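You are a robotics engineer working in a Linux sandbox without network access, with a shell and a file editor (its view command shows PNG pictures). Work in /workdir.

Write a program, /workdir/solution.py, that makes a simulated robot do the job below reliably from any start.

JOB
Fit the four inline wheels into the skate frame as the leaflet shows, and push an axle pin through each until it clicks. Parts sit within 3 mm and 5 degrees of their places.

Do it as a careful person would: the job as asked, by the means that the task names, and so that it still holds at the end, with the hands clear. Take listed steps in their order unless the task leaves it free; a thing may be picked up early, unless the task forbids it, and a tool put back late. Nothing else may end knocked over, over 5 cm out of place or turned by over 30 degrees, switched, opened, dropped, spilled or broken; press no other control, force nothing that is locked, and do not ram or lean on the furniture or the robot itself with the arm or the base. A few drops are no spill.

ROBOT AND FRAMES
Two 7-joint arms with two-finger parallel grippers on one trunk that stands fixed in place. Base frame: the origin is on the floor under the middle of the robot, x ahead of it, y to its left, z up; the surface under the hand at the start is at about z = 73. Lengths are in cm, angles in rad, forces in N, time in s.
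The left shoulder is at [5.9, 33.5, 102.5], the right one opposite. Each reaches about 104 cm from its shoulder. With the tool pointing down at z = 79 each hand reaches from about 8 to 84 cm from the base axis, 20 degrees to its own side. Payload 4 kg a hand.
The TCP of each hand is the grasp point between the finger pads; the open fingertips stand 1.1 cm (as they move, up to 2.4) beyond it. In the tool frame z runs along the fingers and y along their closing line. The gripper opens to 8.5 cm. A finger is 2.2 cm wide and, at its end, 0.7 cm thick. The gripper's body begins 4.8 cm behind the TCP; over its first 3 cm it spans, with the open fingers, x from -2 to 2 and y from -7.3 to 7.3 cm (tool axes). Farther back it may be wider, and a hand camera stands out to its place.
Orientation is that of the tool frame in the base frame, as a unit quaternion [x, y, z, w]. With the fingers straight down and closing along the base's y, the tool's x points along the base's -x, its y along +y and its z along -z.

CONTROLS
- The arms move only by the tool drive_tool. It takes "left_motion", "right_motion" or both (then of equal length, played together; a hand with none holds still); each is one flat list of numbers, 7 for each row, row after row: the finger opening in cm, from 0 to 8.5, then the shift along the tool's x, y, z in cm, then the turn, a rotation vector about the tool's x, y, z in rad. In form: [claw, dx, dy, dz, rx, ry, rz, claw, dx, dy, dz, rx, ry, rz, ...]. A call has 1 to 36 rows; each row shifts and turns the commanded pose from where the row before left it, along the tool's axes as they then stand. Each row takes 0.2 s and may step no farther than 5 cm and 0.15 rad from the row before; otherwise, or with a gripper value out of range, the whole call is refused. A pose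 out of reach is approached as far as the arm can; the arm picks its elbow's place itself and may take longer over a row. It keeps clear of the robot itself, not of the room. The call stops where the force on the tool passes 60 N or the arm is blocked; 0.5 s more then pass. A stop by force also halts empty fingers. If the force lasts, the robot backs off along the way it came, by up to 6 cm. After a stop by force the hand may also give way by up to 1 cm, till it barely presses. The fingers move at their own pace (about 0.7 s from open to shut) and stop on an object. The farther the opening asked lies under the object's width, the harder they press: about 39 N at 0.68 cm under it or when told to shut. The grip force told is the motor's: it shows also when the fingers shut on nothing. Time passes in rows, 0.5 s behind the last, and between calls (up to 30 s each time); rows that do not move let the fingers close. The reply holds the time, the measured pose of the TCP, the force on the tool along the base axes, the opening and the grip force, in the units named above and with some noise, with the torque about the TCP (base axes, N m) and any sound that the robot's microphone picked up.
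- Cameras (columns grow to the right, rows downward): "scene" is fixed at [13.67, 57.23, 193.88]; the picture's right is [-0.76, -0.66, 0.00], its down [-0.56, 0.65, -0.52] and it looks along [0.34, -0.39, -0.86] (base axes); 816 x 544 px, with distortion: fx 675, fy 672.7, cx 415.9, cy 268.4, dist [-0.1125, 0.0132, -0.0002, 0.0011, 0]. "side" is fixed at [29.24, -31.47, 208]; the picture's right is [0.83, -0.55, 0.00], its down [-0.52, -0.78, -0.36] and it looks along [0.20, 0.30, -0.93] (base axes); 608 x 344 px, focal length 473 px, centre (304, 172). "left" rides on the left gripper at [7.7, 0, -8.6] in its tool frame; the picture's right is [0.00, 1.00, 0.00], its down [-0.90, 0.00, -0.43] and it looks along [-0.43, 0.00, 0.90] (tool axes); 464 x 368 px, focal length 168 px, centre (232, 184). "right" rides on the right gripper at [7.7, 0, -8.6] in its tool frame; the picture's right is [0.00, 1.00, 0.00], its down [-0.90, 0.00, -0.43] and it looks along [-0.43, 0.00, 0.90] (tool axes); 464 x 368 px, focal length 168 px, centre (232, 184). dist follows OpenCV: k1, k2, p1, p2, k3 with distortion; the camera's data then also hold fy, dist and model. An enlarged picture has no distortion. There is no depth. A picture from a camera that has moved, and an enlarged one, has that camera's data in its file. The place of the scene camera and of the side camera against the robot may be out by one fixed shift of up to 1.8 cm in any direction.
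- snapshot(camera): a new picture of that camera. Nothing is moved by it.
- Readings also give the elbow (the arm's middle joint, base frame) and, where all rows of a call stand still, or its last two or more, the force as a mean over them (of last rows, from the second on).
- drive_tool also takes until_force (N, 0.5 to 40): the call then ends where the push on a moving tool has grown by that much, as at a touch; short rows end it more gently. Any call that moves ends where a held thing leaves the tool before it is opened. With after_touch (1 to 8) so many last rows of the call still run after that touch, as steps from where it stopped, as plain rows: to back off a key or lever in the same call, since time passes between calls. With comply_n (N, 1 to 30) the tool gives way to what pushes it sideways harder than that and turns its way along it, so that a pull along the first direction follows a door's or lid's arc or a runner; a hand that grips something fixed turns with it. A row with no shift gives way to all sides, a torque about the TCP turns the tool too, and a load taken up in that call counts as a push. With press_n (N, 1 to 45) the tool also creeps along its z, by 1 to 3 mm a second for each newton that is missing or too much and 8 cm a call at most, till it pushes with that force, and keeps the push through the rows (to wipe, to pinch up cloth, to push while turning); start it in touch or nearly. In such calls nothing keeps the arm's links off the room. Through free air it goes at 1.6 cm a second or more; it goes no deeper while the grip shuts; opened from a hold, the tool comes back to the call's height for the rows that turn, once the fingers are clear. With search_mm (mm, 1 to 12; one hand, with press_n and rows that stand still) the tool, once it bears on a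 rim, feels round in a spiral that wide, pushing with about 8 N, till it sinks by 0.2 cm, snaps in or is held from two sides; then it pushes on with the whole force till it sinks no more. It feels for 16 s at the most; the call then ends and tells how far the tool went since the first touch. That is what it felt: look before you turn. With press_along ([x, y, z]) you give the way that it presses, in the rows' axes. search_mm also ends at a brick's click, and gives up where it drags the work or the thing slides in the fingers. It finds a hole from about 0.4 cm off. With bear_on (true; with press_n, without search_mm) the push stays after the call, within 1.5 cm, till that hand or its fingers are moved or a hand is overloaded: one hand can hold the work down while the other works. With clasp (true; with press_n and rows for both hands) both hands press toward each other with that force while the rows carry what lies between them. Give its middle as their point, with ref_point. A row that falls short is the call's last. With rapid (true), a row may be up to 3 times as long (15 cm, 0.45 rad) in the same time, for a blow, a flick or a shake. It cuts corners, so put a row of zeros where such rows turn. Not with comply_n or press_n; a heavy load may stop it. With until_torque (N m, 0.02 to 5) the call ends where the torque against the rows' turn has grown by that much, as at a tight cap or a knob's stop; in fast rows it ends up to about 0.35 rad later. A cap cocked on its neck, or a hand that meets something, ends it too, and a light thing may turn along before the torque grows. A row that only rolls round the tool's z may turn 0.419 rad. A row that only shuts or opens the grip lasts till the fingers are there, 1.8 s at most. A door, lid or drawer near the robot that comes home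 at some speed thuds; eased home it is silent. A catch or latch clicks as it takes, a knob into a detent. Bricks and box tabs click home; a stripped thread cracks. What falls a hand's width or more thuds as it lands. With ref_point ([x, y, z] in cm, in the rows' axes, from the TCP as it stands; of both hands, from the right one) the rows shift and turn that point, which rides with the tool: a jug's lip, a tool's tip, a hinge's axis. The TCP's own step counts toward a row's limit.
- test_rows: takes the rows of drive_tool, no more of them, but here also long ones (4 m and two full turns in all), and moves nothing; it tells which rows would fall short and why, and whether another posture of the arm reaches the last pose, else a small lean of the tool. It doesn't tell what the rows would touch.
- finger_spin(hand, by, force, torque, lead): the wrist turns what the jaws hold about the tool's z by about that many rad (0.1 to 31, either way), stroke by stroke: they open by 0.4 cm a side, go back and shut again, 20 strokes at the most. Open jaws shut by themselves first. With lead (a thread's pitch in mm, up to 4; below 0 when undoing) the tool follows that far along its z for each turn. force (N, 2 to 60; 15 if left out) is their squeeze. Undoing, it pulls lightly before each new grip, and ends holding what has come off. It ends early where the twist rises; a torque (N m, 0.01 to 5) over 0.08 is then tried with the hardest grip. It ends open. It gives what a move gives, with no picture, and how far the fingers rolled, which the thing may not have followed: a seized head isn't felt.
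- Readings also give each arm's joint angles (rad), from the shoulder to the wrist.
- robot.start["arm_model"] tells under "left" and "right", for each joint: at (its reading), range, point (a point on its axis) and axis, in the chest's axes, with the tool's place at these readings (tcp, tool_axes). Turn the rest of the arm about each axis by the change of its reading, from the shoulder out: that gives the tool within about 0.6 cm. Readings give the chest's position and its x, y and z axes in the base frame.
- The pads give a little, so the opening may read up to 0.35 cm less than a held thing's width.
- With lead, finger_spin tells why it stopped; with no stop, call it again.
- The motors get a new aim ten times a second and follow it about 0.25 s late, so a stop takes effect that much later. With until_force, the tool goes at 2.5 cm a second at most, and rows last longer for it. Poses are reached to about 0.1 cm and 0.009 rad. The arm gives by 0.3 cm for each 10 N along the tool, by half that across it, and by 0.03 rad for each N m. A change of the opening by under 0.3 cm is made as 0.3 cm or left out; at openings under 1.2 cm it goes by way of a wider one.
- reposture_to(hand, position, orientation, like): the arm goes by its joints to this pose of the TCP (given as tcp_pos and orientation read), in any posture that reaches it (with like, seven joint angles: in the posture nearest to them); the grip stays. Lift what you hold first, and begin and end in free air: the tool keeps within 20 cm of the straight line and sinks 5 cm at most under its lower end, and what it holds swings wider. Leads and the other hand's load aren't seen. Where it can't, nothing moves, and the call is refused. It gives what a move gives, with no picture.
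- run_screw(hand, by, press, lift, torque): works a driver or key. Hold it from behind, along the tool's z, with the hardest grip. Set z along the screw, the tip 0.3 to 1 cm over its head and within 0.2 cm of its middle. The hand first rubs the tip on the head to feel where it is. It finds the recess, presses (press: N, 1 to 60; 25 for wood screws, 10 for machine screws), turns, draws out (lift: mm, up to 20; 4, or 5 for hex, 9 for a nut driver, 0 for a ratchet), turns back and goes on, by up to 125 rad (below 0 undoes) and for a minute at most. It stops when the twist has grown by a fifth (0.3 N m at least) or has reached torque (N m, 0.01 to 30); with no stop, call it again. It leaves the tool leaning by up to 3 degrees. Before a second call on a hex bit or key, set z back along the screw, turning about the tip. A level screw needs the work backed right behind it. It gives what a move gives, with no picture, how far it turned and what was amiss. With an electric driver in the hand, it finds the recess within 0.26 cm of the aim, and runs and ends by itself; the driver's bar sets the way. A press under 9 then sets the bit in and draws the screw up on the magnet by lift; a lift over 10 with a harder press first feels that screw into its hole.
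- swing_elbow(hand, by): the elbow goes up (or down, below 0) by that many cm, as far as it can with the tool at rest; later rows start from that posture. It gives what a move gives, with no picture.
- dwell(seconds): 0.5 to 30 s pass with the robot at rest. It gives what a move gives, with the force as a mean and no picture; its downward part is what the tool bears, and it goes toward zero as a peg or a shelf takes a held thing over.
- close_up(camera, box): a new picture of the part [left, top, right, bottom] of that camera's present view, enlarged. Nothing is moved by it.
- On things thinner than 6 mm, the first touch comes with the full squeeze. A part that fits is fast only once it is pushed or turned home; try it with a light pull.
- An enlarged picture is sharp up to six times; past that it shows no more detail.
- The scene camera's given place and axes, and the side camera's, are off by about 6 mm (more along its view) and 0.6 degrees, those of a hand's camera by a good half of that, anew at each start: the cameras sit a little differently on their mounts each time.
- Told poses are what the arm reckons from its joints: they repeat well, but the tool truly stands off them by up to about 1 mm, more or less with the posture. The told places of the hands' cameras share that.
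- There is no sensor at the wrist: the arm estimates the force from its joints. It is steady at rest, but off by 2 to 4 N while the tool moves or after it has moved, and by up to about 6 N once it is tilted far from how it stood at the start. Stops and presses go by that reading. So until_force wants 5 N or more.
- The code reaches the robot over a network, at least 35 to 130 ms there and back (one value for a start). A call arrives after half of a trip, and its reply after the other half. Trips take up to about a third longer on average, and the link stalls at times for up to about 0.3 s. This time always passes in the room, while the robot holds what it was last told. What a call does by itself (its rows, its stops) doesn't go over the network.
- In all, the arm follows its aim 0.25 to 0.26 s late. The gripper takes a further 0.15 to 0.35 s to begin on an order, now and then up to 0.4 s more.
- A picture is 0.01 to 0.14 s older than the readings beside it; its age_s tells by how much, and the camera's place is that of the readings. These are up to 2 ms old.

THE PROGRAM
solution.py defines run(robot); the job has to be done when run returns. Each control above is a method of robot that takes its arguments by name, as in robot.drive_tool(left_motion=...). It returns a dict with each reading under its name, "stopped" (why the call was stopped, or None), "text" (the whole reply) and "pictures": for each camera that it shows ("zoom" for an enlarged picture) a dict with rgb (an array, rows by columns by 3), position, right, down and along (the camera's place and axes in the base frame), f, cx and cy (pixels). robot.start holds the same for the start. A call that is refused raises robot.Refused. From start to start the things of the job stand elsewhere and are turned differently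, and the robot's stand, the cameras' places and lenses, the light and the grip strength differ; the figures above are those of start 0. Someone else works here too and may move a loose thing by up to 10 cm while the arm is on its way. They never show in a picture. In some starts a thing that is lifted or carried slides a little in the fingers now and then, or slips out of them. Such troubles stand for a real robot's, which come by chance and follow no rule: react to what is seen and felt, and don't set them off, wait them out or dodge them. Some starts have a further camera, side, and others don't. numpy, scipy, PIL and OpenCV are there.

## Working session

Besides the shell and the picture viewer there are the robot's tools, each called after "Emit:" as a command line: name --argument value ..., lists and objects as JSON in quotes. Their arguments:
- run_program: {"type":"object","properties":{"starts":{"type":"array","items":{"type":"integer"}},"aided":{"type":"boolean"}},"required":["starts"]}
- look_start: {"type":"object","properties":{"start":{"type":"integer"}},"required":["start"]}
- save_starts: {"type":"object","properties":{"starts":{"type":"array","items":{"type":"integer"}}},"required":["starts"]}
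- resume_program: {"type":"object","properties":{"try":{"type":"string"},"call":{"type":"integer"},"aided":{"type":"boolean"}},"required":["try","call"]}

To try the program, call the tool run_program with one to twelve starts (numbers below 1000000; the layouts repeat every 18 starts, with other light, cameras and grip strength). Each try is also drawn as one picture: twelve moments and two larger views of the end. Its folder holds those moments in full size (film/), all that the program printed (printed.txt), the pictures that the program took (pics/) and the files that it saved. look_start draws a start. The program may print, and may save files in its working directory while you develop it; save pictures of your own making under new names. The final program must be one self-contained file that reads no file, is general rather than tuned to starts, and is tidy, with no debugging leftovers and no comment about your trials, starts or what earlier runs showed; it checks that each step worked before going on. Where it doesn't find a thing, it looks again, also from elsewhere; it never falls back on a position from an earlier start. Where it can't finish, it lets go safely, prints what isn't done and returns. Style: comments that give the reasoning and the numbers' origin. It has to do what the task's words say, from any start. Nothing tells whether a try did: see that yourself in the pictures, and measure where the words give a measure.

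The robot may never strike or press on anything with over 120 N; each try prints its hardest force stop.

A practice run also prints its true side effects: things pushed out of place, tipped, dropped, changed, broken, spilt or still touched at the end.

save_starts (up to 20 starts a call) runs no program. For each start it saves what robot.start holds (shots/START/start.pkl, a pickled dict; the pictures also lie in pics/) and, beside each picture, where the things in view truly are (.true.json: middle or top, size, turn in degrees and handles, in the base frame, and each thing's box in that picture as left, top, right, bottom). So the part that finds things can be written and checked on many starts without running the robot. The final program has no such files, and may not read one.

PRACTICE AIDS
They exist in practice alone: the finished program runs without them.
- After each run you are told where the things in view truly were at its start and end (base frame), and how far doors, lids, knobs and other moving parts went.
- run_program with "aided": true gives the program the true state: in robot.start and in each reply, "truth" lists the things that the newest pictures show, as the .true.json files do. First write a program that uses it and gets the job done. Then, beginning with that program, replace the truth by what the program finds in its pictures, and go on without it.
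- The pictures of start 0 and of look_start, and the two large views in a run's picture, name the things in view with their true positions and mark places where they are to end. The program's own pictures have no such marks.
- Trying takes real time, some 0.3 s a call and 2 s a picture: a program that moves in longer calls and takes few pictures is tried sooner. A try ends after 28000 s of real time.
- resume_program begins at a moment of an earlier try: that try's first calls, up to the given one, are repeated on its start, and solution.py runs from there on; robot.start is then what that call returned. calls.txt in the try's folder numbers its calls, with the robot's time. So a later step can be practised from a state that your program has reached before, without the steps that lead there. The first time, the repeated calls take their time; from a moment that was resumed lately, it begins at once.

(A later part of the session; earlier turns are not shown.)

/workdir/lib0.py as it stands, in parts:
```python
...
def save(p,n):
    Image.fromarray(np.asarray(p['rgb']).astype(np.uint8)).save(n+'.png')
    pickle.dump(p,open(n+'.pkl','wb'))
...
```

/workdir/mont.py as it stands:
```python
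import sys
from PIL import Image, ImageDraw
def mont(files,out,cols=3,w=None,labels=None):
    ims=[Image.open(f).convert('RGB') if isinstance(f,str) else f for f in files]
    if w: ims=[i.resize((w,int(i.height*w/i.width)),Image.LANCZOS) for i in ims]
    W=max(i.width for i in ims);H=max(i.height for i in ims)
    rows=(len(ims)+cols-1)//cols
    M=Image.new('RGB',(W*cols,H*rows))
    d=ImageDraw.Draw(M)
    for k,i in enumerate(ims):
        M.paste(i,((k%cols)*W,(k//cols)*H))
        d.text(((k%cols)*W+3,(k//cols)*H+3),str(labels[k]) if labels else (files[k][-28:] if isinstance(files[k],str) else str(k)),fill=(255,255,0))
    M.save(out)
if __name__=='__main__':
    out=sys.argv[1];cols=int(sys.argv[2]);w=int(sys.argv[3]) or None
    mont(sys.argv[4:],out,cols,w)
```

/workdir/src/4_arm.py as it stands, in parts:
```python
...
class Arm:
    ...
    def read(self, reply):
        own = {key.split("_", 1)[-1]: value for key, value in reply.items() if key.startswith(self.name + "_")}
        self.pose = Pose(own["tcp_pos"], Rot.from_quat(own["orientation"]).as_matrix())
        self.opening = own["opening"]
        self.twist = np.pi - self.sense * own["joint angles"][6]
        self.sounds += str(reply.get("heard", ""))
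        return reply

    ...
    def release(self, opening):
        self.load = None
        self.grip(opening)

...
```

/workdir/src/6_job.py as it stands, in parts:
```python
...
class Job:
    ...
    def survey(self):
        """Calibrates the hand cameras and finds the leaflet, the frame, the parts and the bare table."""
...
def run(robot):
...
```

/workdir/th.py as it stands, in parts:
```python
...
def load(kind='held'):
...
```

```bash
cd /workdir
python3 rp.py runs/026_start1 -p 2>&1 | cut -c1-170 > v/o1.txt; mkdir -p v/s1; rm -f v/s1/*; cp v/rp/* v/s1/; grep -v "fit_frame\|style" v/o1.txt | grep -B14 -A22 -m1 "not clicked" | cut -c1-140
```

```text
  #373 gap 2.27
  #375 t498.1 right [49.76, 5.17, 82.63] F[0.7, -2.0, 0.2] o8.5 g0.1 rows13 8  
  #377 t503.4 right [50.52, 6.04, 83.33] F[-0.6, -1.9, 1.1] o4.56 g16.7 rows12   snap
  #382 gap 0.0
== mount_pin (11.25,) #382 t512.5
  #386 fit_pin [ 47.53 -22.7   75.33] [32.4  0.5] sup 0.86 | err [-0.09  0.01  0.04] -0.6 rise 0.5 tilt 90
  #389 fit_pin [ 47.54 -22.73  75.32] [32.5  0.1] sup 0.91 | err [-0.09 -0.01  0.03] -0.5 rise 0.1 tilt 90
  #391 t526.5 right [46.6, -23.35, 76.59] F[0.3, -0.4, -0.2] o3.63 g0.0 rows10 8  
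  #399 fit_held_pin [-1.2   0.    1.32] [179.8  -1.9] sup 0.90 | err [-0.08 -0.03 -0.03] -0.6 rise -0.6 tilt 90
  #399 fit_ring [ 0.03 -0.06  0.  ] sup 1.00
  #402 t540.8 right [42.12, 7.47, 81.89] F[0.2, -1.7, -0.7] o1.56 g36.2 rows9 8 stopped in row 7 (right hand): the force on the tool changed
  #408 gap 2.55
  #411 t553.9 right [44.09, 9.93, 82.5] F[1.2, -0.3, -0.1] o8.5 g0.1 rows13 8  
  #418 gap 2.52
Trouble: the pin has not clicked home.
== mount_pin (11.25,) #418 t563.6
  #422 gap 2.54
  #424 t570.0 right [43.96, 9.81, 82.48] F[0.7, -1.4, 1.3] o8.46 g0.2 rows13 8  
  #431 gap 2.51
Trouble: the pin has not clicked home.
== mount_pin (11.25,) #431 t579.3
  #435 gap 2.53
  #438 t586.8 right [43.76, 9.73, 82.42] F[0.4, -0.9, -0.5] o8.46 g0.1 rows13 8  
  #445 gap None
Trouble: the pin has not clicked home.
== mount_pin (11.25,) #445 t596.3
  #449 gap None
Trouble: the pin is not in its hole.
== mount_pin (11.25,) #449 t597.8
  #457 locate_pin [40.72  6.08 73.75] [-127.4    2.8] sup 0.87 | err [-0.    0.11  0.2 ] 2.6 rise 2.8 tilt 83
  #461 fit_pin [40.68  6.02 73.56] [-131.7    4.1] sup 0.74 | err [0.06 0.03 0.03] -1.7 rise 4.1 tilt 83
  #463 fit_pin [40.71  6.08 73.65] [-131.7    0.9] sup 0.79 | err [-0.    0.02  0.07] -1.7 rise 0.9 tilt 83
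  #465 t616.1 right [40.64, 6.67, 75.86] F[-0.9, -2.8, 2.7] o2.65 g0.1 rows10 8  
  #473 fit_held_pin [-0.76  0.    1.91] [179.7  -7.1] sup 0.77 | err [-0.05  0.01  0.01] -3.8 rise -6.6 tilt 82
  #473 fit_ring [ 0.   -0.03 -0.04] sup 1.00
  #476 t634.5 right [41.9, 8.54, 82.46] F[0.7, -0.7, -2.6] o1.56 g36.0 rows9 8 stopped in row 9 (right hand): the force on the tool changed 
  #482 gap 1.94
```

```bash
cd /workdir && python3 rp.py runs/026_start4 -p 2>&1 | cut -c1-170 > v/o4.txt; grep -v "fit_frame" v/o4.txt | grep -B11 -A7 -m1 "not seen in its" | cut -c1-140; echo; python3 rp.py runs/026_start2 -q -m 2>&1 | cut -c1-130 > v/o2.txt;  grep -B3 -A3 "dropped at \[61" v/o2.txt; grep "locate\|==" v/o2.txt | head -8; grep -B2 -m1 "fell short" v/o2.txt
```

```text
  #128 locate_wheel teal [45.   17.15 74.25] [52.9 85. ] sup 1.00
  #130 style (7.0, 8.5, 2.79, array([  5., -35.,   0.])) span 30.4 twist 2.31
  #132 fit_wheel teal [45.08 17.13 74.15] [-29.4  89.6] sup 1.00
  #135 fit_wheel teal [45.11 17.15 74.19] [59.3 89.4] sup 0.82
  #137 t173.0 left [44.84, 17.06, 74.88] F[1.4, -1.9, -2.5] o8.51 g0.0 rows14 8  
  #141 style [0. 0.] span 62.3 twist 3.77
  #143 fit_wheel teal [0.37 0.   0.95] [175.2 -51.8] sup 0.64 | err [-0.1  -0.04 -0.08] 1.9 tilt 141
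  #145 style [  0. 156.] span 50.2 twist 1.71
  #148 t195.2 left [59.11, 8.29, 84.22] F[-0.9, -0.6, -3.0] o6.96 g35.0 rows7 14  
  #152 style [180.   0.] span 62.2 twist 1.03
  #154 fit_wheel teal [0.01 0.29 0.31] [-0.2  0.4] sup 0.97 | err [-0.25 -0.01  0.31] 0.4 tilt 90
Trouble: the wheel is not seen in its seat.
== mount_wheel (3.75,) #154 t203.0
  #158 style [46.  0.] span 64.6 twist 1.50
  #161 style [160.   0.] span 62.0 twist 3.34
  #162 locate_wheel teal [59.28  7.34 80.65] [99.4 -0.7] sup 0.91 | err [-0.02  0.04  0.05] 0.4 tilt 90
== mount_pin (-11.25,) #162 t210.4
  #166 style (1.6, 3.6, 0.0, array([ 0., -0.,  0.])) span 53.4 twist 5.61
  #168 fit_pin [52.02 -9.45 75.37] [-0.7 -0.4] sup 0.87 | err [-0.13  0.14  0.06] 0.3 rise -0.4 tilt 90

  #59 t60.9 left [67.15, 38.49, 88.17] F[0.7, -0.1, -1.5] o6.99 g38.2 rows8   
  #61 t64.9 left [61.35, 14.54, 90.02] F[1.9, 1.0, -1.8] o8.28 g0.1 rows17   
  #62 t66.3 left [61.36, 14.55, 90.0] F[1.7, 0.9, -1.8] o8.28 g0.0 rows4   thud
dropped at [61.4 14.6 90. ]
  #63 t68.2 left [61.36, 14.55, 90.0] F[1.9, 0.9, -1.9] o0.0 g28.7 rows2   
Trouble: the part has slipped out of the left hand.
== mount_wheel (-11.25,) #64 t68.2
== survey () #0 t0
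== find_label () #18 t4.5
== mount_wheel (-11.25,) #24 t12.2
== mount_wheel (-11.25,) #37 t31.2
  #49 locate_wheel orange [67.14 38.59 75.85] [-177.1   75. ] sup 0.97 | err [ 0.04 -0.01  0.15] 9.9 tilt 166
== mount_wheel (-11.25,) #64 t68.2
== mount_wheel (11.25,) #108 t133.8
== mount_wheel (11.25,) #127 t167.4
  #199 t289.1 left [50.64, -16.18, 103.83] F[0.8, 0.6, -1.6] o5.04 g0.0 rows15   
  #202 t293.0 left [64.7, 21.87, 103.68] F[2.5, -1.6, -1.4] o5.04 g0.2 rows16   
Trouble: the left hand did not arrive: it fell short.
```

```bash
cd /workdir && python3 rp.py runs/026_start1 -m 2>&1 | sed -n '/#399 fit_ring/,/#431 gap/p' | grep -v fit_frame | cut -c1-120; python3 - <<'E'
import pickle
s,log=pickle.load(open('/workdir/runs/026_start1/log.pkl','rb'))
for k in (399,408,418,435,445):
    r=log[k-1][2]; print(k,[(t['name'][:6],t['centre'],t['yaw'],t['tilt']) for t in r['truth'] if t['centre'][0]<48 or 'frame' in t['name']])
E
python3 mont.py v/m.png 3 520 v/s1/399.png v/s1/408.png v/s1/418.png
```

```text
  #399 fit_ring [ 0.03 -0.06  0.  ] sup 1.00
  #400 t537.7 right [41.29, 6.48, 81.99] F[-0.8, 0.4, -2.2] o1.56 g35.5 rows3   
  #401 t538.9 right [41.19, 6.47, 81.88] F[-0.2, -1.3, -1.4] o1.56 g35.9 rows3   
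  #402 t540.8 right [42.12, 7.47, 81.89] F[0.2, -1.7, -0.7] o1.56 g36.2 rows9 8 stopped in row 7 (right hand): the force
  #403 t542.4 right [42.11, 7.46, 81.89] F[0.5, -1.5, -0.4] o3.59 g0.0 rows2   
  #404 t544.1 right [42.09, 7.47, 88.04] F[-0.1, 0.1, -1.8] o3.59 g0.1 rows6   
  #406 t547.9 right [44.33, 10.32, 88.08] F[-0.6, 0.2, -1.5] o8.5 g0.1 rows16   
  #406 style [0. 0.] span 57.3 twist 1.69
  #408 gap 2.55
  #409 t549.6 right [43.91, 9.96, 86.4] F[0.0, 0.1, 0.2] o8.5 g0.0 rows4   
  #410 t550.7 right [44.12, 9.98, 86.46] F[-1.5, -0.7, 0.5] o8.5 g0.0 rows3   
  #411 t553.9 right [44.09, 9.93, 82.5] F[1.2, -0.3, -0.1] o8.5 g0.1 rows13 8  
  #412 t555.4 right [44.09, 9.93, 82.5] F[1.6, -0.7, -0.4] o7.53 g0.0 rows2   
  #413 t558.8 right [45.02, 11.02, 83.32] F[2.6, 1.3, -1.1] o4.17 g2.6 rows12   
  #414 t560.1 right [45.2, 11.28, 83.55] F[4.4, 5.2, 3.3] o3.31 g35.4 rows2   
  #415 t562.1 right [45.21, 11.28, 83.56] F[0.4, -0.6, -1.4] o7.1 g0.0 rows2   
  #416 t563.6 right [44.91, 10.88, 88.11] F[0.4, -0.4, -2.9] o7.1 g0.0 rows5   
  #418 gap 2.52
Trouble: the pin has not clicked home.
== mount_pin (11.25,) #418 t563.6
  #420 t565.2 right [44.34, 10.19, 88.04] F[0.8, 0.7, -0.3] o8.46 g0.1 rows3   
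  #420 style [0. 0.] span 57.2 twist 1.71
  #422 gap 2.54
  #423 t566.8 right [43.93, 9.83, 86.49] F[0.3, -2.4, 0.4] o8.46 g0.0 rows4   
  #424 t570.0 right [43.96, 9.81, 82.48] F[0.7, -1.4, 1.3] o8.46 g0.2 rows13 8  
  #425 t571.1 right [43.96, 9.81, 82.48] F[0.7, -1.4, 1.3] o7.49 g0.2 rows2   
  #426 t574.5 right [44.9, 10.92, 83.3] F[1.7, 0.7, 0.5] o4.21 g2.4 rows12   
  #427 t575.8 right [45.08, 11.13, 83.53] F[5.7, 5.5, 1.9] o3.31 g35.5 rows2   
  #428 t577.8 right [45.09, 11.13, 83.54] F[0.0, -0.5, -1.1] o7.1 g0.1 rows2   
  #429 t579.3 right [44.73, 10.72, 88.09] F[-1.0, 0.5, -2.3] o7.1 g0.1 rows5   
  #431 gap 2.51
399 [('skate ', [53.9, 4.2, 77.4], -41.0, 0), ('orange', [45.4, 11.6, 80.6], -41.0, 90), ('axle p', [42.3, 8.0, 80.5], -40.0, 90)]
408 [('skate ', [53.9, 4.2, 77.4], -41.0, 0), ('orange', [45.4, 11.6, 80.6], -41.0, 89), ('axle p', [43.4, 9.2, 80.3], -41.0, 101)]
418 [('skate ', [53.8, 4.2, 77.4], -41.0, 0), ('orange', [45.3, 11.5, 80.6], -41.0, 89), ('axle p', [43.2, 9.1, 80.3], -41.0, 103)]
435 [('skate ', [53.8, 4.1, 77.4], -40.0, 0), ('orange', [45.2, 11.3, 80.6], -40.0, 89), ('axle p', [43.1, 9.0, 80.3], -40.0, 101)]
445 [('skate ', [53.7, 4.1, 77.4], -40.0, 0), ('orange', [45.0, 11.2, 80.6], -40.0, 90), ('axle p', [40.0, 5.3, 73.6], -40.0, 83)]
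```

View /workdir/v/m.png

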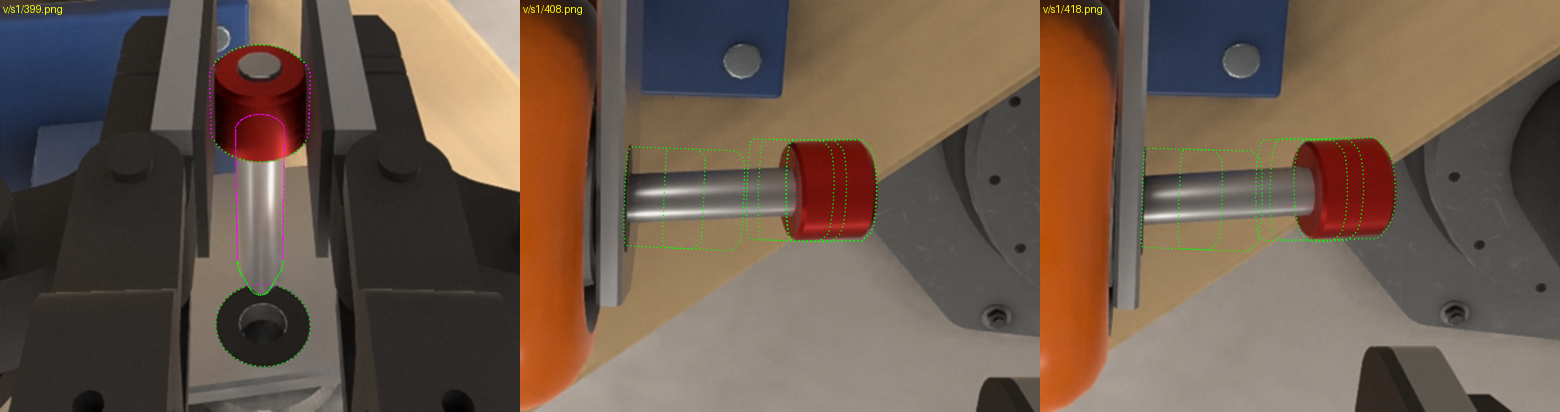

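```bash
cd /workdir && cat > dep.py <<'E'
import sys,io,contextlib,glob
for d in sys.argv[1:]:
    g={'__name__':'x'}; sys.argv=['rp',d,'-q']
    exec(open('rp.py').read().split('try: run(P)')[0],g); out=[]
    A,J=g['Arm'],g['Job']; c=A.creep; pg=J.pin_gap; st={}
    def creep(s,goal,force):
        r=c(s,goal,force)
        if sys._getframe(1).f_code.co_name=='start_pin': out.append(f"h{sys._getframe(1).f_locals['hole']:+.0f} d{2.05-r:.2f}"); st['n']=1
        return r
    def gap(s,*a):
        r=pg(s,*a)
        if st.pop('n',0): out[-1]+=f'/{3.5-r:.2f}' if r is not None else '/none'
        return r
    A.creep=creep; J.pin_gap=gap
    with contextlib.redirect_stdout(io.StringIO()):
        try: g['run'](g['P'])
        except g['End']: pass
    print(d[5:],'  '.join(out))
E
python3 dep.py runs/024_start{2,5,6,8,10,11} runs/026_start1 & python3 dep.py runs/025_start1{2,3,4,5,6,7} runs/026_start{4,11}; wait
```

```text
024_start2 h-11 d1.31/1.25  h-4 d1.32/1.29  h+4 d0.05  h+4 d1.40/1.38  h+11 d0.17  h+11 d1.52/none  h+11 d1.63/1.51
024_start5 h-11 d1.66/1.31  h-4 d1.45/1.35  h+4 d1.40/1.03  h+11 d1.39/1.22
024_start6 h-11 d1.29/1.22  h-4 d1.32/1.33  h+4 d1.39/1.30  h+11 d0.04  h+11 d0.18  h+11 d0.25  h+11 d1.90/1.92
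024_start8 h-11 d1.48/1.16  h-4 d1.75/1.73  h+4 d1.66/1.66  h+11 d1.41/1.35
024_start10 h-11 d1.62/1.35  h-4 d1.38/1.38  h+4 d1.26/1.23  h+11 d1.54/1.49
024_start11 h-11 d1.27/1.20  h-4 d1.37/1.35  h+4 d1.89/1.94  h+11 d1.81/1.86
026_start1 h-11 d1.94/1.93  h-4 d1.25/1.32  h+4 d1.22/1.23  h+11 d0.97/0.95  h+11 d1.58/1.56
025_start12 h-11 d1.26/1.15  h-4 d1.83/1.91  h+4 d1.80/1.85  h+11 d1.64/1.36
025_start13 h-11 d0.09  h-11 d1.63/1.79  h-4 d1.19/1.29  h+4 d1.21/1.32  h+11 d0.89  h+11 d1.22/1.28
025_start14 h-11 d1.80/1.83  h-4 d1.34/1.36  h+4 d1.64/1.65  h+11 d0.38  h+11 d1.31/1.35
025_start15 h-11 d1.44/1.23  h-4 d1.30/1.18  h+4 d1.34/1.34  h+11 d1.25/1.10
025_start16 h-11 d1.31/1.31  h-4 d1.34/1.36  h+4 d1.32/1.19  h+11 d1.56/1.65
025_start17 h-11 d1.34/1.07  h-4 d1.25/1.32  h+4 d1.29/1.33  h+11 d1.66/1.73
026_start4 h-11 d1.47/1.38  h-4 d1.43/1.36  h+4 d1.39/1.41  h+11 d1.68/1.68
026_start11 h-11 d1.28/1.23  h-4 d1.28/1.34  h+4 d1.56/1.63  h+11 d0.91/0.98
```

```bash
cd /workdir
cat > bm.py <<'E'
import sys,io,contextlib,glob,os
import numpy as np
from PIL import Image
os.environ['UPTO']='24'; ims=[]
for d in sys.argv[1:]:
    g={'__name__':'x'}; sys.argv=['rp',d,'-q','-new']
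    exec(open('rp.py').read().split('try: run(P)')[0],g)
    j=g['Job'](g['P'])
    with contextlib.redirect_stdout(io.StringIO()): j.survey()
    print(d[5:],{k:len(v) for k,v in j.loose.items()},end=' ')
    im=np.uint8(j.bare[::-1,::-1]*200+30); im[:,0]=120; im[109-40,::2]=120; im[109-80,::2]=120; ims.append(im)
Image.fromarray(np.vstack([np.hstack(ims[k:k+4]) for k in range(0,len(ims),4)])).resize((141*4*2,110*len(ims)//4*2),0).save('v/m.png')
E
python3 bm.py runs/024_start{5,6,8,10} runs/025_start1{2,4,5,6} runs/026_start{1,2,7,13}
```

```text
024_start5 {'orange': 2, 'teal': 2, 'pin': 4} 024_start6 {'orange': 2, 'teal': 2, 'pin': 4} 024_start8 {'orange': 2, 'teal': 2, 'pin': 4} 024_start10 {'orange': 2, 'teal': 2, 'pin': 4} 025_start12 {'orange': 2, 'teal': 2, 'pin': 4} 025_start14 {'orange': 2, 'teal': 2, 'pin': 4} 025_start15 {'orange': 2, 'teal': 2, 'pin': 4} 025_start16 {'orange': 2, 'teal': 2, 'pin': 4} 026_start1 {'orange': 2, 'teal': 2, 'pin': 4} 026_start2 {'orange': 2, 'teal': 2, 'pin': 4} 026_start7 {'orange': 1, 'teal': 2, 'pin': 4} 026_start13 {'orange': 2, 'teal': 2, 'pin': 4} 
```

View /workdir/v/m.png

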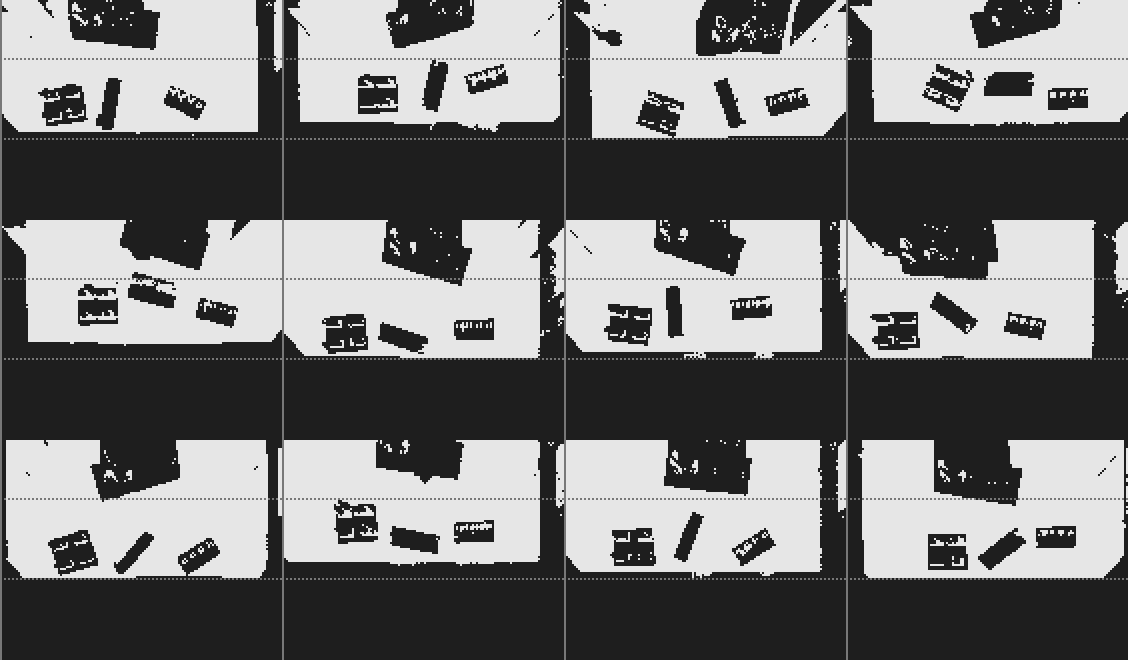

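```bash
cd /workdir && wc -l src/*.py && cat src/1_base.py src/2_vision.py
```

```text
  236 src/1_base.py
  175 src/2_vision.py
  262 src/3_finders.py
  177 src/4_arm.py
   94 src/5_grips.py
  539 src/6_job.py
 1483 total
"""Fit four inline wheels into a skate frame and click an axle pin through each.

As the leaflet shows, the orange wheels go into the two end slots, the teal ones between them,
and then the four pins go in from one side. The pins lock from the wall that bears the size label.

Everything is found in pictures: first roughly by colour, then exactly by fitting the outline of
the part's known shape. Each thing is looked at again just before it is touched, since it may have
been moved or have slid in the fingers. Lengths are in cm, angles in rad, forces in N.
"""
import contextlib
import functools
import itertools
from dataclasses import dataclass, replace

import cv2
import numpy as np
from scipy import ndimage
from scipy.spatial.transform import Rotation as Rot

# The parts' sizes, measured in calibrated pictures.
TABLE = 73.0
HOLE_Z = 80.6                  # height of the frame's axle holes
SLOTS = (-11.25, -3.75, 3.75, 11.25)     # the holes' places along the frame
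WALL = 1.65                    # from the frame's middle plane to a wall's outer face
WALL_TOP = 1.1                 # above the holes
WHEEL_RADIUS, WHEEL_WIDTH = 3.5, 2.4
WHEEL_Z = 77.4                 # middle of a wheel that stands in its holder
HEAD_WIDTH, HEAD_LENGTH = 1.6, 1.3       # a pin's head, with the button on its end
SHAFT_LENGTH = 3.5
PIN_Z = 75.3                   # axis of a pin that lies on its rest

# The arm's lengths, from robot.start["arm_model"].
UPPER_ARM, FOREARM, WRIST_TO_TCP = 42.1, 31.4, 30.95
FULL_SPAN = UPPER_ARM + FOREARM
OPEN = 8.5
CEILING = HOLE_Z + WHEEL_RADIUS + 1.5    # what stays above this passes over all the parts
CLEAR_Z = CEILING + 2.4        # the TCP's height at which the fingertips do
OVERVIEW_PITCH = 0.26          # turns a hand camera, which looks 0.44 ahead, toward the far part of the table

UP = np.array([0.0, 0.0, 1.0])


class Trouble(Exception):
    """A step did not work out; the message says what was seen or felt."""


class OutOfReach(Trouble):
    """No way of holding the hand gets it there."""


# ---------------------------------------------------------------- geometry

def unit(v):
    return v / np.linalg.norm(v)


def distance(a, b):
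    return np.linalg.norm(np.subtract(a, b), axis=-1)


def wrap(angle):
    return (angle + np.pi) % (2 * np.pi) - np.pi


def heading(yaw):
    return np.array([np.cos(yaw), np.sin(yaw), 0.0])


def turn(rotvec):
    return Rot.from_rotvec(rotvec).as_matrix()


def part_axes(yaw, rise=0.0):
    """Axes whose x points along the yaw and rises by the given angle."""
    return Rot.from_euler("ZY", [yaw, -rise]).as_matrix()


def tool_axes(yaw, pitch=0.0, roll=0.0):
    """Fingers down with the tool's -x (the side away from the camera) along the yaw.

    Pitch swings the fingers toward the yaw about their closing line; roll turns about the yaw's line.
    """
    return Rot.from_euler("ZXY", [yaw, roll, -pitch]).as_matrix() @ np.diag([-1.0, 1.0, -1.0])


class Pose:
    """A place p and axes R (as columns) in the base frame."""

    def __init__(self, p, R):
        self.p, self.R = np.array(p, float), R

    def world(self, points):
        return self.p + np.asarray(points) @ self.R.T

    def local(self, points):
        return (np.asarray(points) - self.p) @ self.R

    def carry(self, other):
        """The pose of something that is given in this pose's axes."""
        return Pose(self.world(other.p), self.R @ other.R)

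    def relative(self, other):
        return Pose(self.local(other.p), self.R.T @ other.R)

    def shifted(self, by):
        return Pose(self.p + by, self.R)

    def at_height(self, z):
        return Pose([*self.p[:2], z], self.R)

    @property
    def yaw(self):
        return np.arctan2(self.R[1, 0], self.R[0, 0])

    @property
    def rise(self):
        return np.arcsin(np.clip(self.R[2, 0], -1, 1))

    def lean_and_yaw(self):
        """Splits a tool's orientation into its lean off the vertical and the yaw of tool_axes."""
        lean = np.cross(-UP, self.R[:, 2]) / np.sinc(np.arccos(np.clip(-self.R[2, 2], -1, 1)) / np.pi)
        front = turn(-lean) @ -self.R[:, 0]
        return lean, np.arctan2(front[1], front[0])


BASE = Pose(np.zeros(3), np.eye(3))


def holding(R, held, place):
    """The tool pose with axes R that brings the point `held` (tool axes) to `place`."""
    return Pose(place - R @ held, R)


def between(a, b, spin, step, step_turn):
    """Tool poses along the straight line from a to b, the yaw changing by `spin` on the way."""
    (lean, yaw), (last_lean, _) = a.lean_and_yaw(), b.lean_and_yaw()
    count = int(max(distance(a.p, b.p) / step, (abs(spin) + distance(lean, last_lean)) / step_turn)) + 1
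    return [Pose(a.p + s * (b.p - a.p), turn(lean + s * (last_lean - lean)) @ tool_axes(yaw + s * spin))
            for s in np.arange(1, count + 1) / count]


def box(xs, ys, zs):
    return np.array(list(itertools.product(xs, ys, zs)), float)


def lathe(profile):
    """Points on the surface that a profile of (x, radius) pairs sweeps about the x axis."""
    angles = np.linspace(0, 2 * np.pi, 40, endpoint=False)
    return np.array([[x, r * np.cos(a), r * np.sin(a)] for x, r in profile for a in angles])


# Each shape has its axis along x. A pin's origin is where its head meets its shaft. The frame's
# origin is midway between its holes, with x along it and y toward the side that takes the pins.
WHEEL = lathe((1.2 * np.sin(a), 2.2 + 1.3 * np.cos(a)) for a in np.linspace(-np.pi / 2, np.pi / 2, 13))
SEAL = lathe([(1.2, 0.95)])                                  # the red ring on a wheel's face
HEAD = lathe([(0, 0.75), (-0.04, 0.79), (-1.08, 0.79), (-1.2, 0.67)])
SHAFT = lathe([(0, 0.4), (2.95, 0.4), (3.53, 0.18)])
RING = lathe([(0, 0.865)])[:, [1, 0, 2]]                     # the black ring round an axle hole
PLATE = box((-12, 12), (-4.5, 4.5), (-7.3, -6.8))            # the frame's blue foot
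WALLS = box((-13.8, 13.8), (-WALL, WALL), (-7.3, WALL_TOP))  # its walls, with the posts under them
CHANNEL = box((-14.8, 14.8), (-WALL, WALL), (-5.0, WHEEL_RADIUS))    # its walls, with the wheels in
# What one loose part stands in, about that part, and the board under four of them, about their middle.
HOLDER, WHEEL_BOARD = box((-1.9, 1.9), (-3.4, 3.4), (-4.4, -2.2)), box((-9, 9), (-10, 10), (-4.4, -3.5))
REST, PIN_BOARD = box((0.2, 2.6), (-0.9, 0.9), (-2.3, 0.1)), box((-5.2, 4.8), (-10, 10), (-2.3, -1.45))
# The leaflet on its stand: y runs along its foot, z up its face, which leans back by SHEET_LEAN.
SHEET, SHEET_LEAN = box((0, 6), (-21, 21), (0, 30.2)), 0.5
CUBE = box((-1, 1), (-1, 1), (-1, 1))
TABLE_MAP = box(range(110), range(-70, 71), [TABLE]).reshape(110, 141, 3)


def gaps_to_box(points, pose, shape):
    """How far points lie from a box; below zero inside it."""
    local = pose.local(points)
    beyond = np.maximum(shape.min(0) - local, local - shape.max(0))
    return np.linalg.norm(beyond.clip(0), axis=-1) + beyond.max(-1).clip(None, 0)


def gaps_to_wheel(points, wheel):
    """The same for a wheel and the room under it, which a finger cannot enter from above."""
    x, y, z = wheel.local(np.maximum(points, [-np.inf, -np.inf, wheel.p[2]])).T
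    return np.hypot(x, (np.hypot(y, z) - WHEEL_RADIUS + WHEEL_WIDTH / 2).clip(0)) - WHEEL_WIDTH / 2


def hidden(eye, points, pose, shape):
    """Which points lie in or behind a box, as seen from the eye."""
    start = pose.local(eye)
    ways = pose.local(points) - start + 1e-9
    near, far = np.sort([(shape.min(0) - start) / ways, (shape.max(0) - start) / ways], axis=0)
    return near.max(-1).clip(0) < far.min(-1).clip(None, 1)


def slot(frame, hole):
    """The pose of a wheel that is seated at that hole."""
    return frame.carry(Pose([hole, 0, 0], part_axes(np.pi / 2)))


def fingertip(opening):
    """How far the fingertips stand beyond the TCP: they swing on 5.75 cm links, from 1.1 cm when open."""
    return np.sqrt(5.749 ** 2 - (opening / 2 - 0.57) ** 2) - 3.3


def pad(opening, side):
    """A finger pad in tool axes: 2.2 wide, 3.75 long and 0.65 thick, its tip's corners rounded by 0.5."""
    tip = fingertip(opening)
    face = [(k * (0.6 + 0.5 * np.cos(a)), tip - 0.5 + 0.5 * np.sin(a))
            for k in (-1, 1) for a in np.linspace(0, np.pi / 2, 8)]
    face += [(-1.1, tip - 3.75), (1.1, tip - 3.75)]
    return np.array([[x, side * (opening / 2 + y), z] for x, z in face for y in (0, 0.65)])


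def gripper(opening):
    """Convex solids in tool axes that cover the pads, the fingers behind them, their links and the palm."""
    half, tip = opening / 2, fingertip(opening)
    solids = [box((-2, 2), (-4, 4), (-7.8, -5.4))]
    for side in (-1, 1):
        solids += [pad(opening, side),
                   box((-1, 1), (side * (half + 0.6), side * (half + 1.35)), (tip - 0.9, tip - 4)),
                   np.r_[box((-1.7, 1.7), (side * (half + 0.2), side * (half + 1.4)), [tip - 3.8]),
                         box((-1.4, 1.4), [side * (half + 2.9)], [tip - 4.9]),
                         box((-1.9, 1.9), (side * min(half + 0.2, 1.8), side * (half / 2 + 4.8)), [-6.5])]]
    return solids


@functools.lru_cache(maxsize=None)
def finger_points(opening):
    """The corners of those solids, and points between them, some 0.7 cm apart."""
    solids = gripper(opening)
    halfway = np.concatenate([(solid[:, None] + solid).reshape(-1, 3) / 2 for solid in solids])
    return np.concatenate([*solids, halfway[np.unique(np.round(halfway / 0.7), axis=0, return_index=True)[1]]])


# Balls (x, y, z, radius in tool axes) that cover the knuckles, the gripper's body, the camera and the wrist.
HAND_BALLS = np.array([[0, -5.5, -6.5, 2.2], [0, 5.5, -6.5, 2.2], [0, 0, -10, 4.5], [-5.5, 0, -12, 3.2],
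                       [8.3, 0, -10, 3], [6, 0, -18, 5], [0, 0, -24, 5]])


# ---------------------------------------------------------------- pictures

# Where a hand camera nominally sits, in tool axes; its own axes are right, down and along.
MOUNT = Pose([7.69, 0.0, -8.6], np.array([[0, 1, 0], [-0.9028, 0, -0.4301], [-0.4301, 0, 0.9028]]).T)
HAND_PICTURE, HAND_FOCUS = np.array([464, 368]), 168.0
# Ranges of hue in degrees and of saturation, once the table's wood is balanced to WOOD. Wood and
# orange share a hue and differ by saturation (about 0.4 against 0.8).
COLOURS = {"blue": (212, 245, 0.2, 1), "teal": (150, 200, 0.35, 1), "orange": (12, 34, 0.64, 1),
           "red": (-20, 12, 0.45, 1), "wood": (22, 48, 0.2, 0.64)}
WOOD = np.array([175.0, 147.0, 108.0])


def sample(image, uv):
    """Reads an image at pixel places (any shape, ending in 2); pixel centres lie at halves."""
    values = cv2.remap(image, np.float32(uv - 0.5).reshape(-1, uv.shape[-2], 2), None,
                       cv2.INTER_LINEAR, borderMode=cv2.BORDER_REPLICATE)
    return values.reshape(uv.shape[:-1] + image.shape[2:])


class View:
    """A picture, free of distortion, with the camera that took it and the solids known to be in its way."""

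    def __init__(self, picture, pose=None, gains=1.0, blinds=()):
        rgb = np.float32(picture["rgb"] * gains)
        self.f, self.centre = picture["f"], np.array([picture["cx"], picture["cy"]])
        if "dist" in picture:
            lens, square = (np.array([[self.f, 0, picture["cx"]], [0, fy, picture["cy"]], [0, 0, 1]])
                            for fy in (picture["fy"], self.f))
            rgb = cv2.undistort(rgb, lens, np.array(picture["dist"]), None, square)
        self.rgb = cv2.GaussianBlur(rgb, (0, 0), 0.6)
        self.size = np.array(rgb.shape[1::-1])
        self.pose = pose or Pose(picture["position"], np.array([picture[k] for k in ("right", "down", "along")]).T)
        self.blinds, self.masks = list(blinds), {}

    def project(self, points):
        d = self.pose.local(points)
        return self.centre + self.f * d[..., :2] / np.maximum(d[..., 2:], 1.0)

    def on_level(self, uv, z):
        rays = np.c_[(uv - self.centre) / self.f, np.ones(len(uv))] @ self.pose.R.T
        return self.pose.p + rays * ((z - self.pose.p[2]) / np.minimum(rays[:, 2:], -0.05))

    def inside(self, uv):
        return ((uv > 3) & (uv < self.size - 3)).all(-1)

    def mask(self, colour):
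        if colour not in self.masks:
            low, high, least, most = COLOURS[colour]
            hue, saturation, value = cv2.split(cv2.cvtColor(self.rgb, cv2.COLOR_RGB2HSV))
            self.masks[colour] = np.float32(((hue - low) % 360 < high - low) & (value > 25)
                                            & (saturation > least) & (saturation <= most))
        return self.masks[colour]

    def shadow(self, solids):
        """The pixels that convex solids cover, with a margin of 3 pixels."""
        covered = np.zeros(self.size[::-1], np.float32)
        for points in solids:
            cv2.fillConvexPoly(covered, cv2.convexHull(np.int32(self.project(points))), 1)
        return cv2.dilate(covered, np.ones((7, 7)))

    def sees(self, points, past=()):
        """Which points are neither behind the hand nor behind the given solids."""
        return sample(self.shadow([*self.blinds, *past]), self.project(points)) < 0.5

    def share(self, colour, points, past=()):
        """The share of those points that can be seen at which the picture has that colour."""
        uv = self.project(points)
        values = sample(self.mask(colour), uv)[self.inside(uv) & self.sees(points, past)]
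        return values.sum() / max(len(values), 1)

    def patches(self, colour, z, leaflet):
        """Patches of a colour, laid onto the level z, as (points, area in cm2), the largest first.

        The leaflet's print and the pads' reflections show the same colours and are left out.
        """
        mask = self.mask(colour) * (1 - self.shadow([*self.blinds, leaflet.world(SHEET)]))
        bridge = 1 + int(0.3 * self.f / (self.pose.p[2] - z))        # a highlight splits a patch by 0.3 cm
        labels = cv2.connectedComponents(cv2.dilate(np.uint8(mask), np.ones((bridge, bridge))))[1] * (mask > 0)
        found = []
        for k, area in enumerate(ndimage.find_objects(labels), 1):
            uv = np.argwhere(labels[area] == k)[:, ::-1] + [area[1].start + 0.5, area[0].start + 0.5]
            points = self.on_level(uv, z)
            depth = self.pose.local(points)[:, 2]
            if len(uv) > 5 and np.hypot(*points.mean(0)[:2]) < 100:       # farther off is the room, not the work
                found.append((points, (depth ** 3).sum() / self.f ** 2 / (self.pose.p[2] - z)))
        return sorted(found, key=lambda patch: -patch[1])


def white_balance(picture):
    """Gains that take the table's wood, the bulk of what lies ahead of the hands, to a standard colour."""
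    view = View(picture)
    uv = view.project(box(np.arange(48, 78), np.arange(-40, 41), [TABLE]))
    wood = sample(view.rgb, uv)[view.inside(uv) & (sample(view.mask("wood"), uv) > 0.9)]
    return WOOD / np.median(wood, axis=0) if len(wood) > 100 else 1.0


def outline(uv, count):
    """Evenly spaced spots on the convex hull of uv: a function that picks them, and outward normals."""
    first = cv2.convexHull(np.float32(uv), returnPoints=False)[:, 0]
    second = np.roll(first, -1)
    side = uv[second] - uv[first]
    length = np.linalg.norm(side, axis=1) + 1e-9
    spots = (np.arange(count) + 0.5) / count * length.sum()
    k = np.searchsorted(np.cumsum(length), spots)
    share = ((np.cumsum(length)[k] - spots) / length[k])[:, None]
    return (lambda p: p[first[k]] * share + p[second[k]] * (1 - share)), side[k, ::-1] * [1, -1] / length[k, None]


def find_edges(view, uv, normals, colour, reach, fringe):
    """How far along each normal the best edge lies, and whether there is one.

    A colour's edge must have that colour `fringe` pixels inside and not outside (a glossy rim looks
    grey); a "dark" edge brightens outward; any other name takes any edge.
    """
    t = np.arange(-reach - fringe, reach + fringe + 0.1, 0.5)
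    line = uv[:, None] + t[:, None] * normals[:, None]
    aside = normals[:, None, ::-1] * [1, -1]
    profile = sum(sample(view.rgb, line + k * aside) for k in (-1, 0, 1)) / 3
    slope = 2 * ndimage.gaussian_filter1d(profile, 1.2, axis=1, order=1, mode="nearest")
    strength = np.maximum(slope.mean(2), 0) if colour == "dark" else np.sqrt((slope ** 2).mean(2))
    score = strength * np.exp(-0.5 * (t / (reach + 1)) ** 2)
    if colour in COLOURS:
        within = sample(view.mask(colour), line)
        if colour == "blue":        # glare and screws rob the foot of its colour; there the wood outside it will do
            within -= sample(view.mask("wood"), line)
        score *= np.roll(within, 2 * fringe, 1) - np.roll(within, -2 * fringe, 1) > 0.5
    score *= (strength >= np.roll(strength, 1, 1)) & (strength > np.roll(strength, -1, 1)) & (abs(t) <= reach)
    k = np.clip(score.argmax(1), 1, len(t) - 2)
    a, b, c = (strength[np.arange(len(k)), k + j] for j in (-1, 0, 1))
    # A slope under 2.5 grey levels a pixel is grain.
    return t[k] + 0.25 * (a - c) / np.minimum(a - 2 * b + c, -1e-9), score.max(1) > 2.5


def fit(views, solids, start, spread, capture):
    """Moves convex solids until their outlines lie on the pictures' edges.

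    solids(view, x) lists, for the parameters x, each solid's points, its colour, the number of spots
    to use and a test for spots that can be seen (None for all). `spread` is the doubt about `start`.
    Edges are sought within `capture` cm at first and ever closer. Returns x and, for each solid, how
    many spots found their edge and how many could be seen.
    """
    start, spread = np.array(start, float), np.array(spread, float)
    x = start.copy()
    for reach_cm in [*np.geomspace(capture, 0.06, 7), 0.06]:
        slopes, errors, widths, counts = [], [], [], []
        for view in views:
            variants = [solids(view, x + nudge) for nudge in [0 * x, *np.diag(spread * 1e-3)]]
            for (points, colour, count, shown), *nudged in zip(*variants):
                pick, normals = outline(view.project(points), count)
                uv = view.project(pick(points))
                use = view.inside(uv) & (shown(pick(points)) if shown else True)
                scale = view.f / distance(points.mean(0), view.pose.p)
                reach = np.ceil(max(2.5, reach_cm * scale))
                offset, found = find_edges(view, uv, normals, colour, reach, max(3, round(0.12 * scale)))
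                found &= use
                slopes.append(np.array([((view.project(pick(other[0])) - uv) * normals).sum(1)[found]
                                        for other in nudged]).T * 1e3)
                errors.append(offset[found])
                widths.append(np.full(found.sum(), reach / 3))
                counts.append([(abs(offset[found]) < max(1.5, 0.06 * scale)).sum(), use.sum()])
        slope, error, width = map(np.concatenate, (slopes, errors, widths))
        step = np.zeros(len(x))
        for _ in range(8):      # least squares, reweighted so that stray edges count for little
            weighted = slope.T * 2 / (width ** 2 + (error - slope @ step) ** 2)
            step = np.linalg.solve(weighted @ slope + np.eye(len(x)), weighted @ error + (start - x) / spread)
        x += step * spread
    return x, np.array(counts)


def support(counts, least=40):
    """The share of an outline that found its edge; fewer than `least` spots prove little."""
    hits, seen = counts.sum(0)
    return hits / max(seen, least)
```

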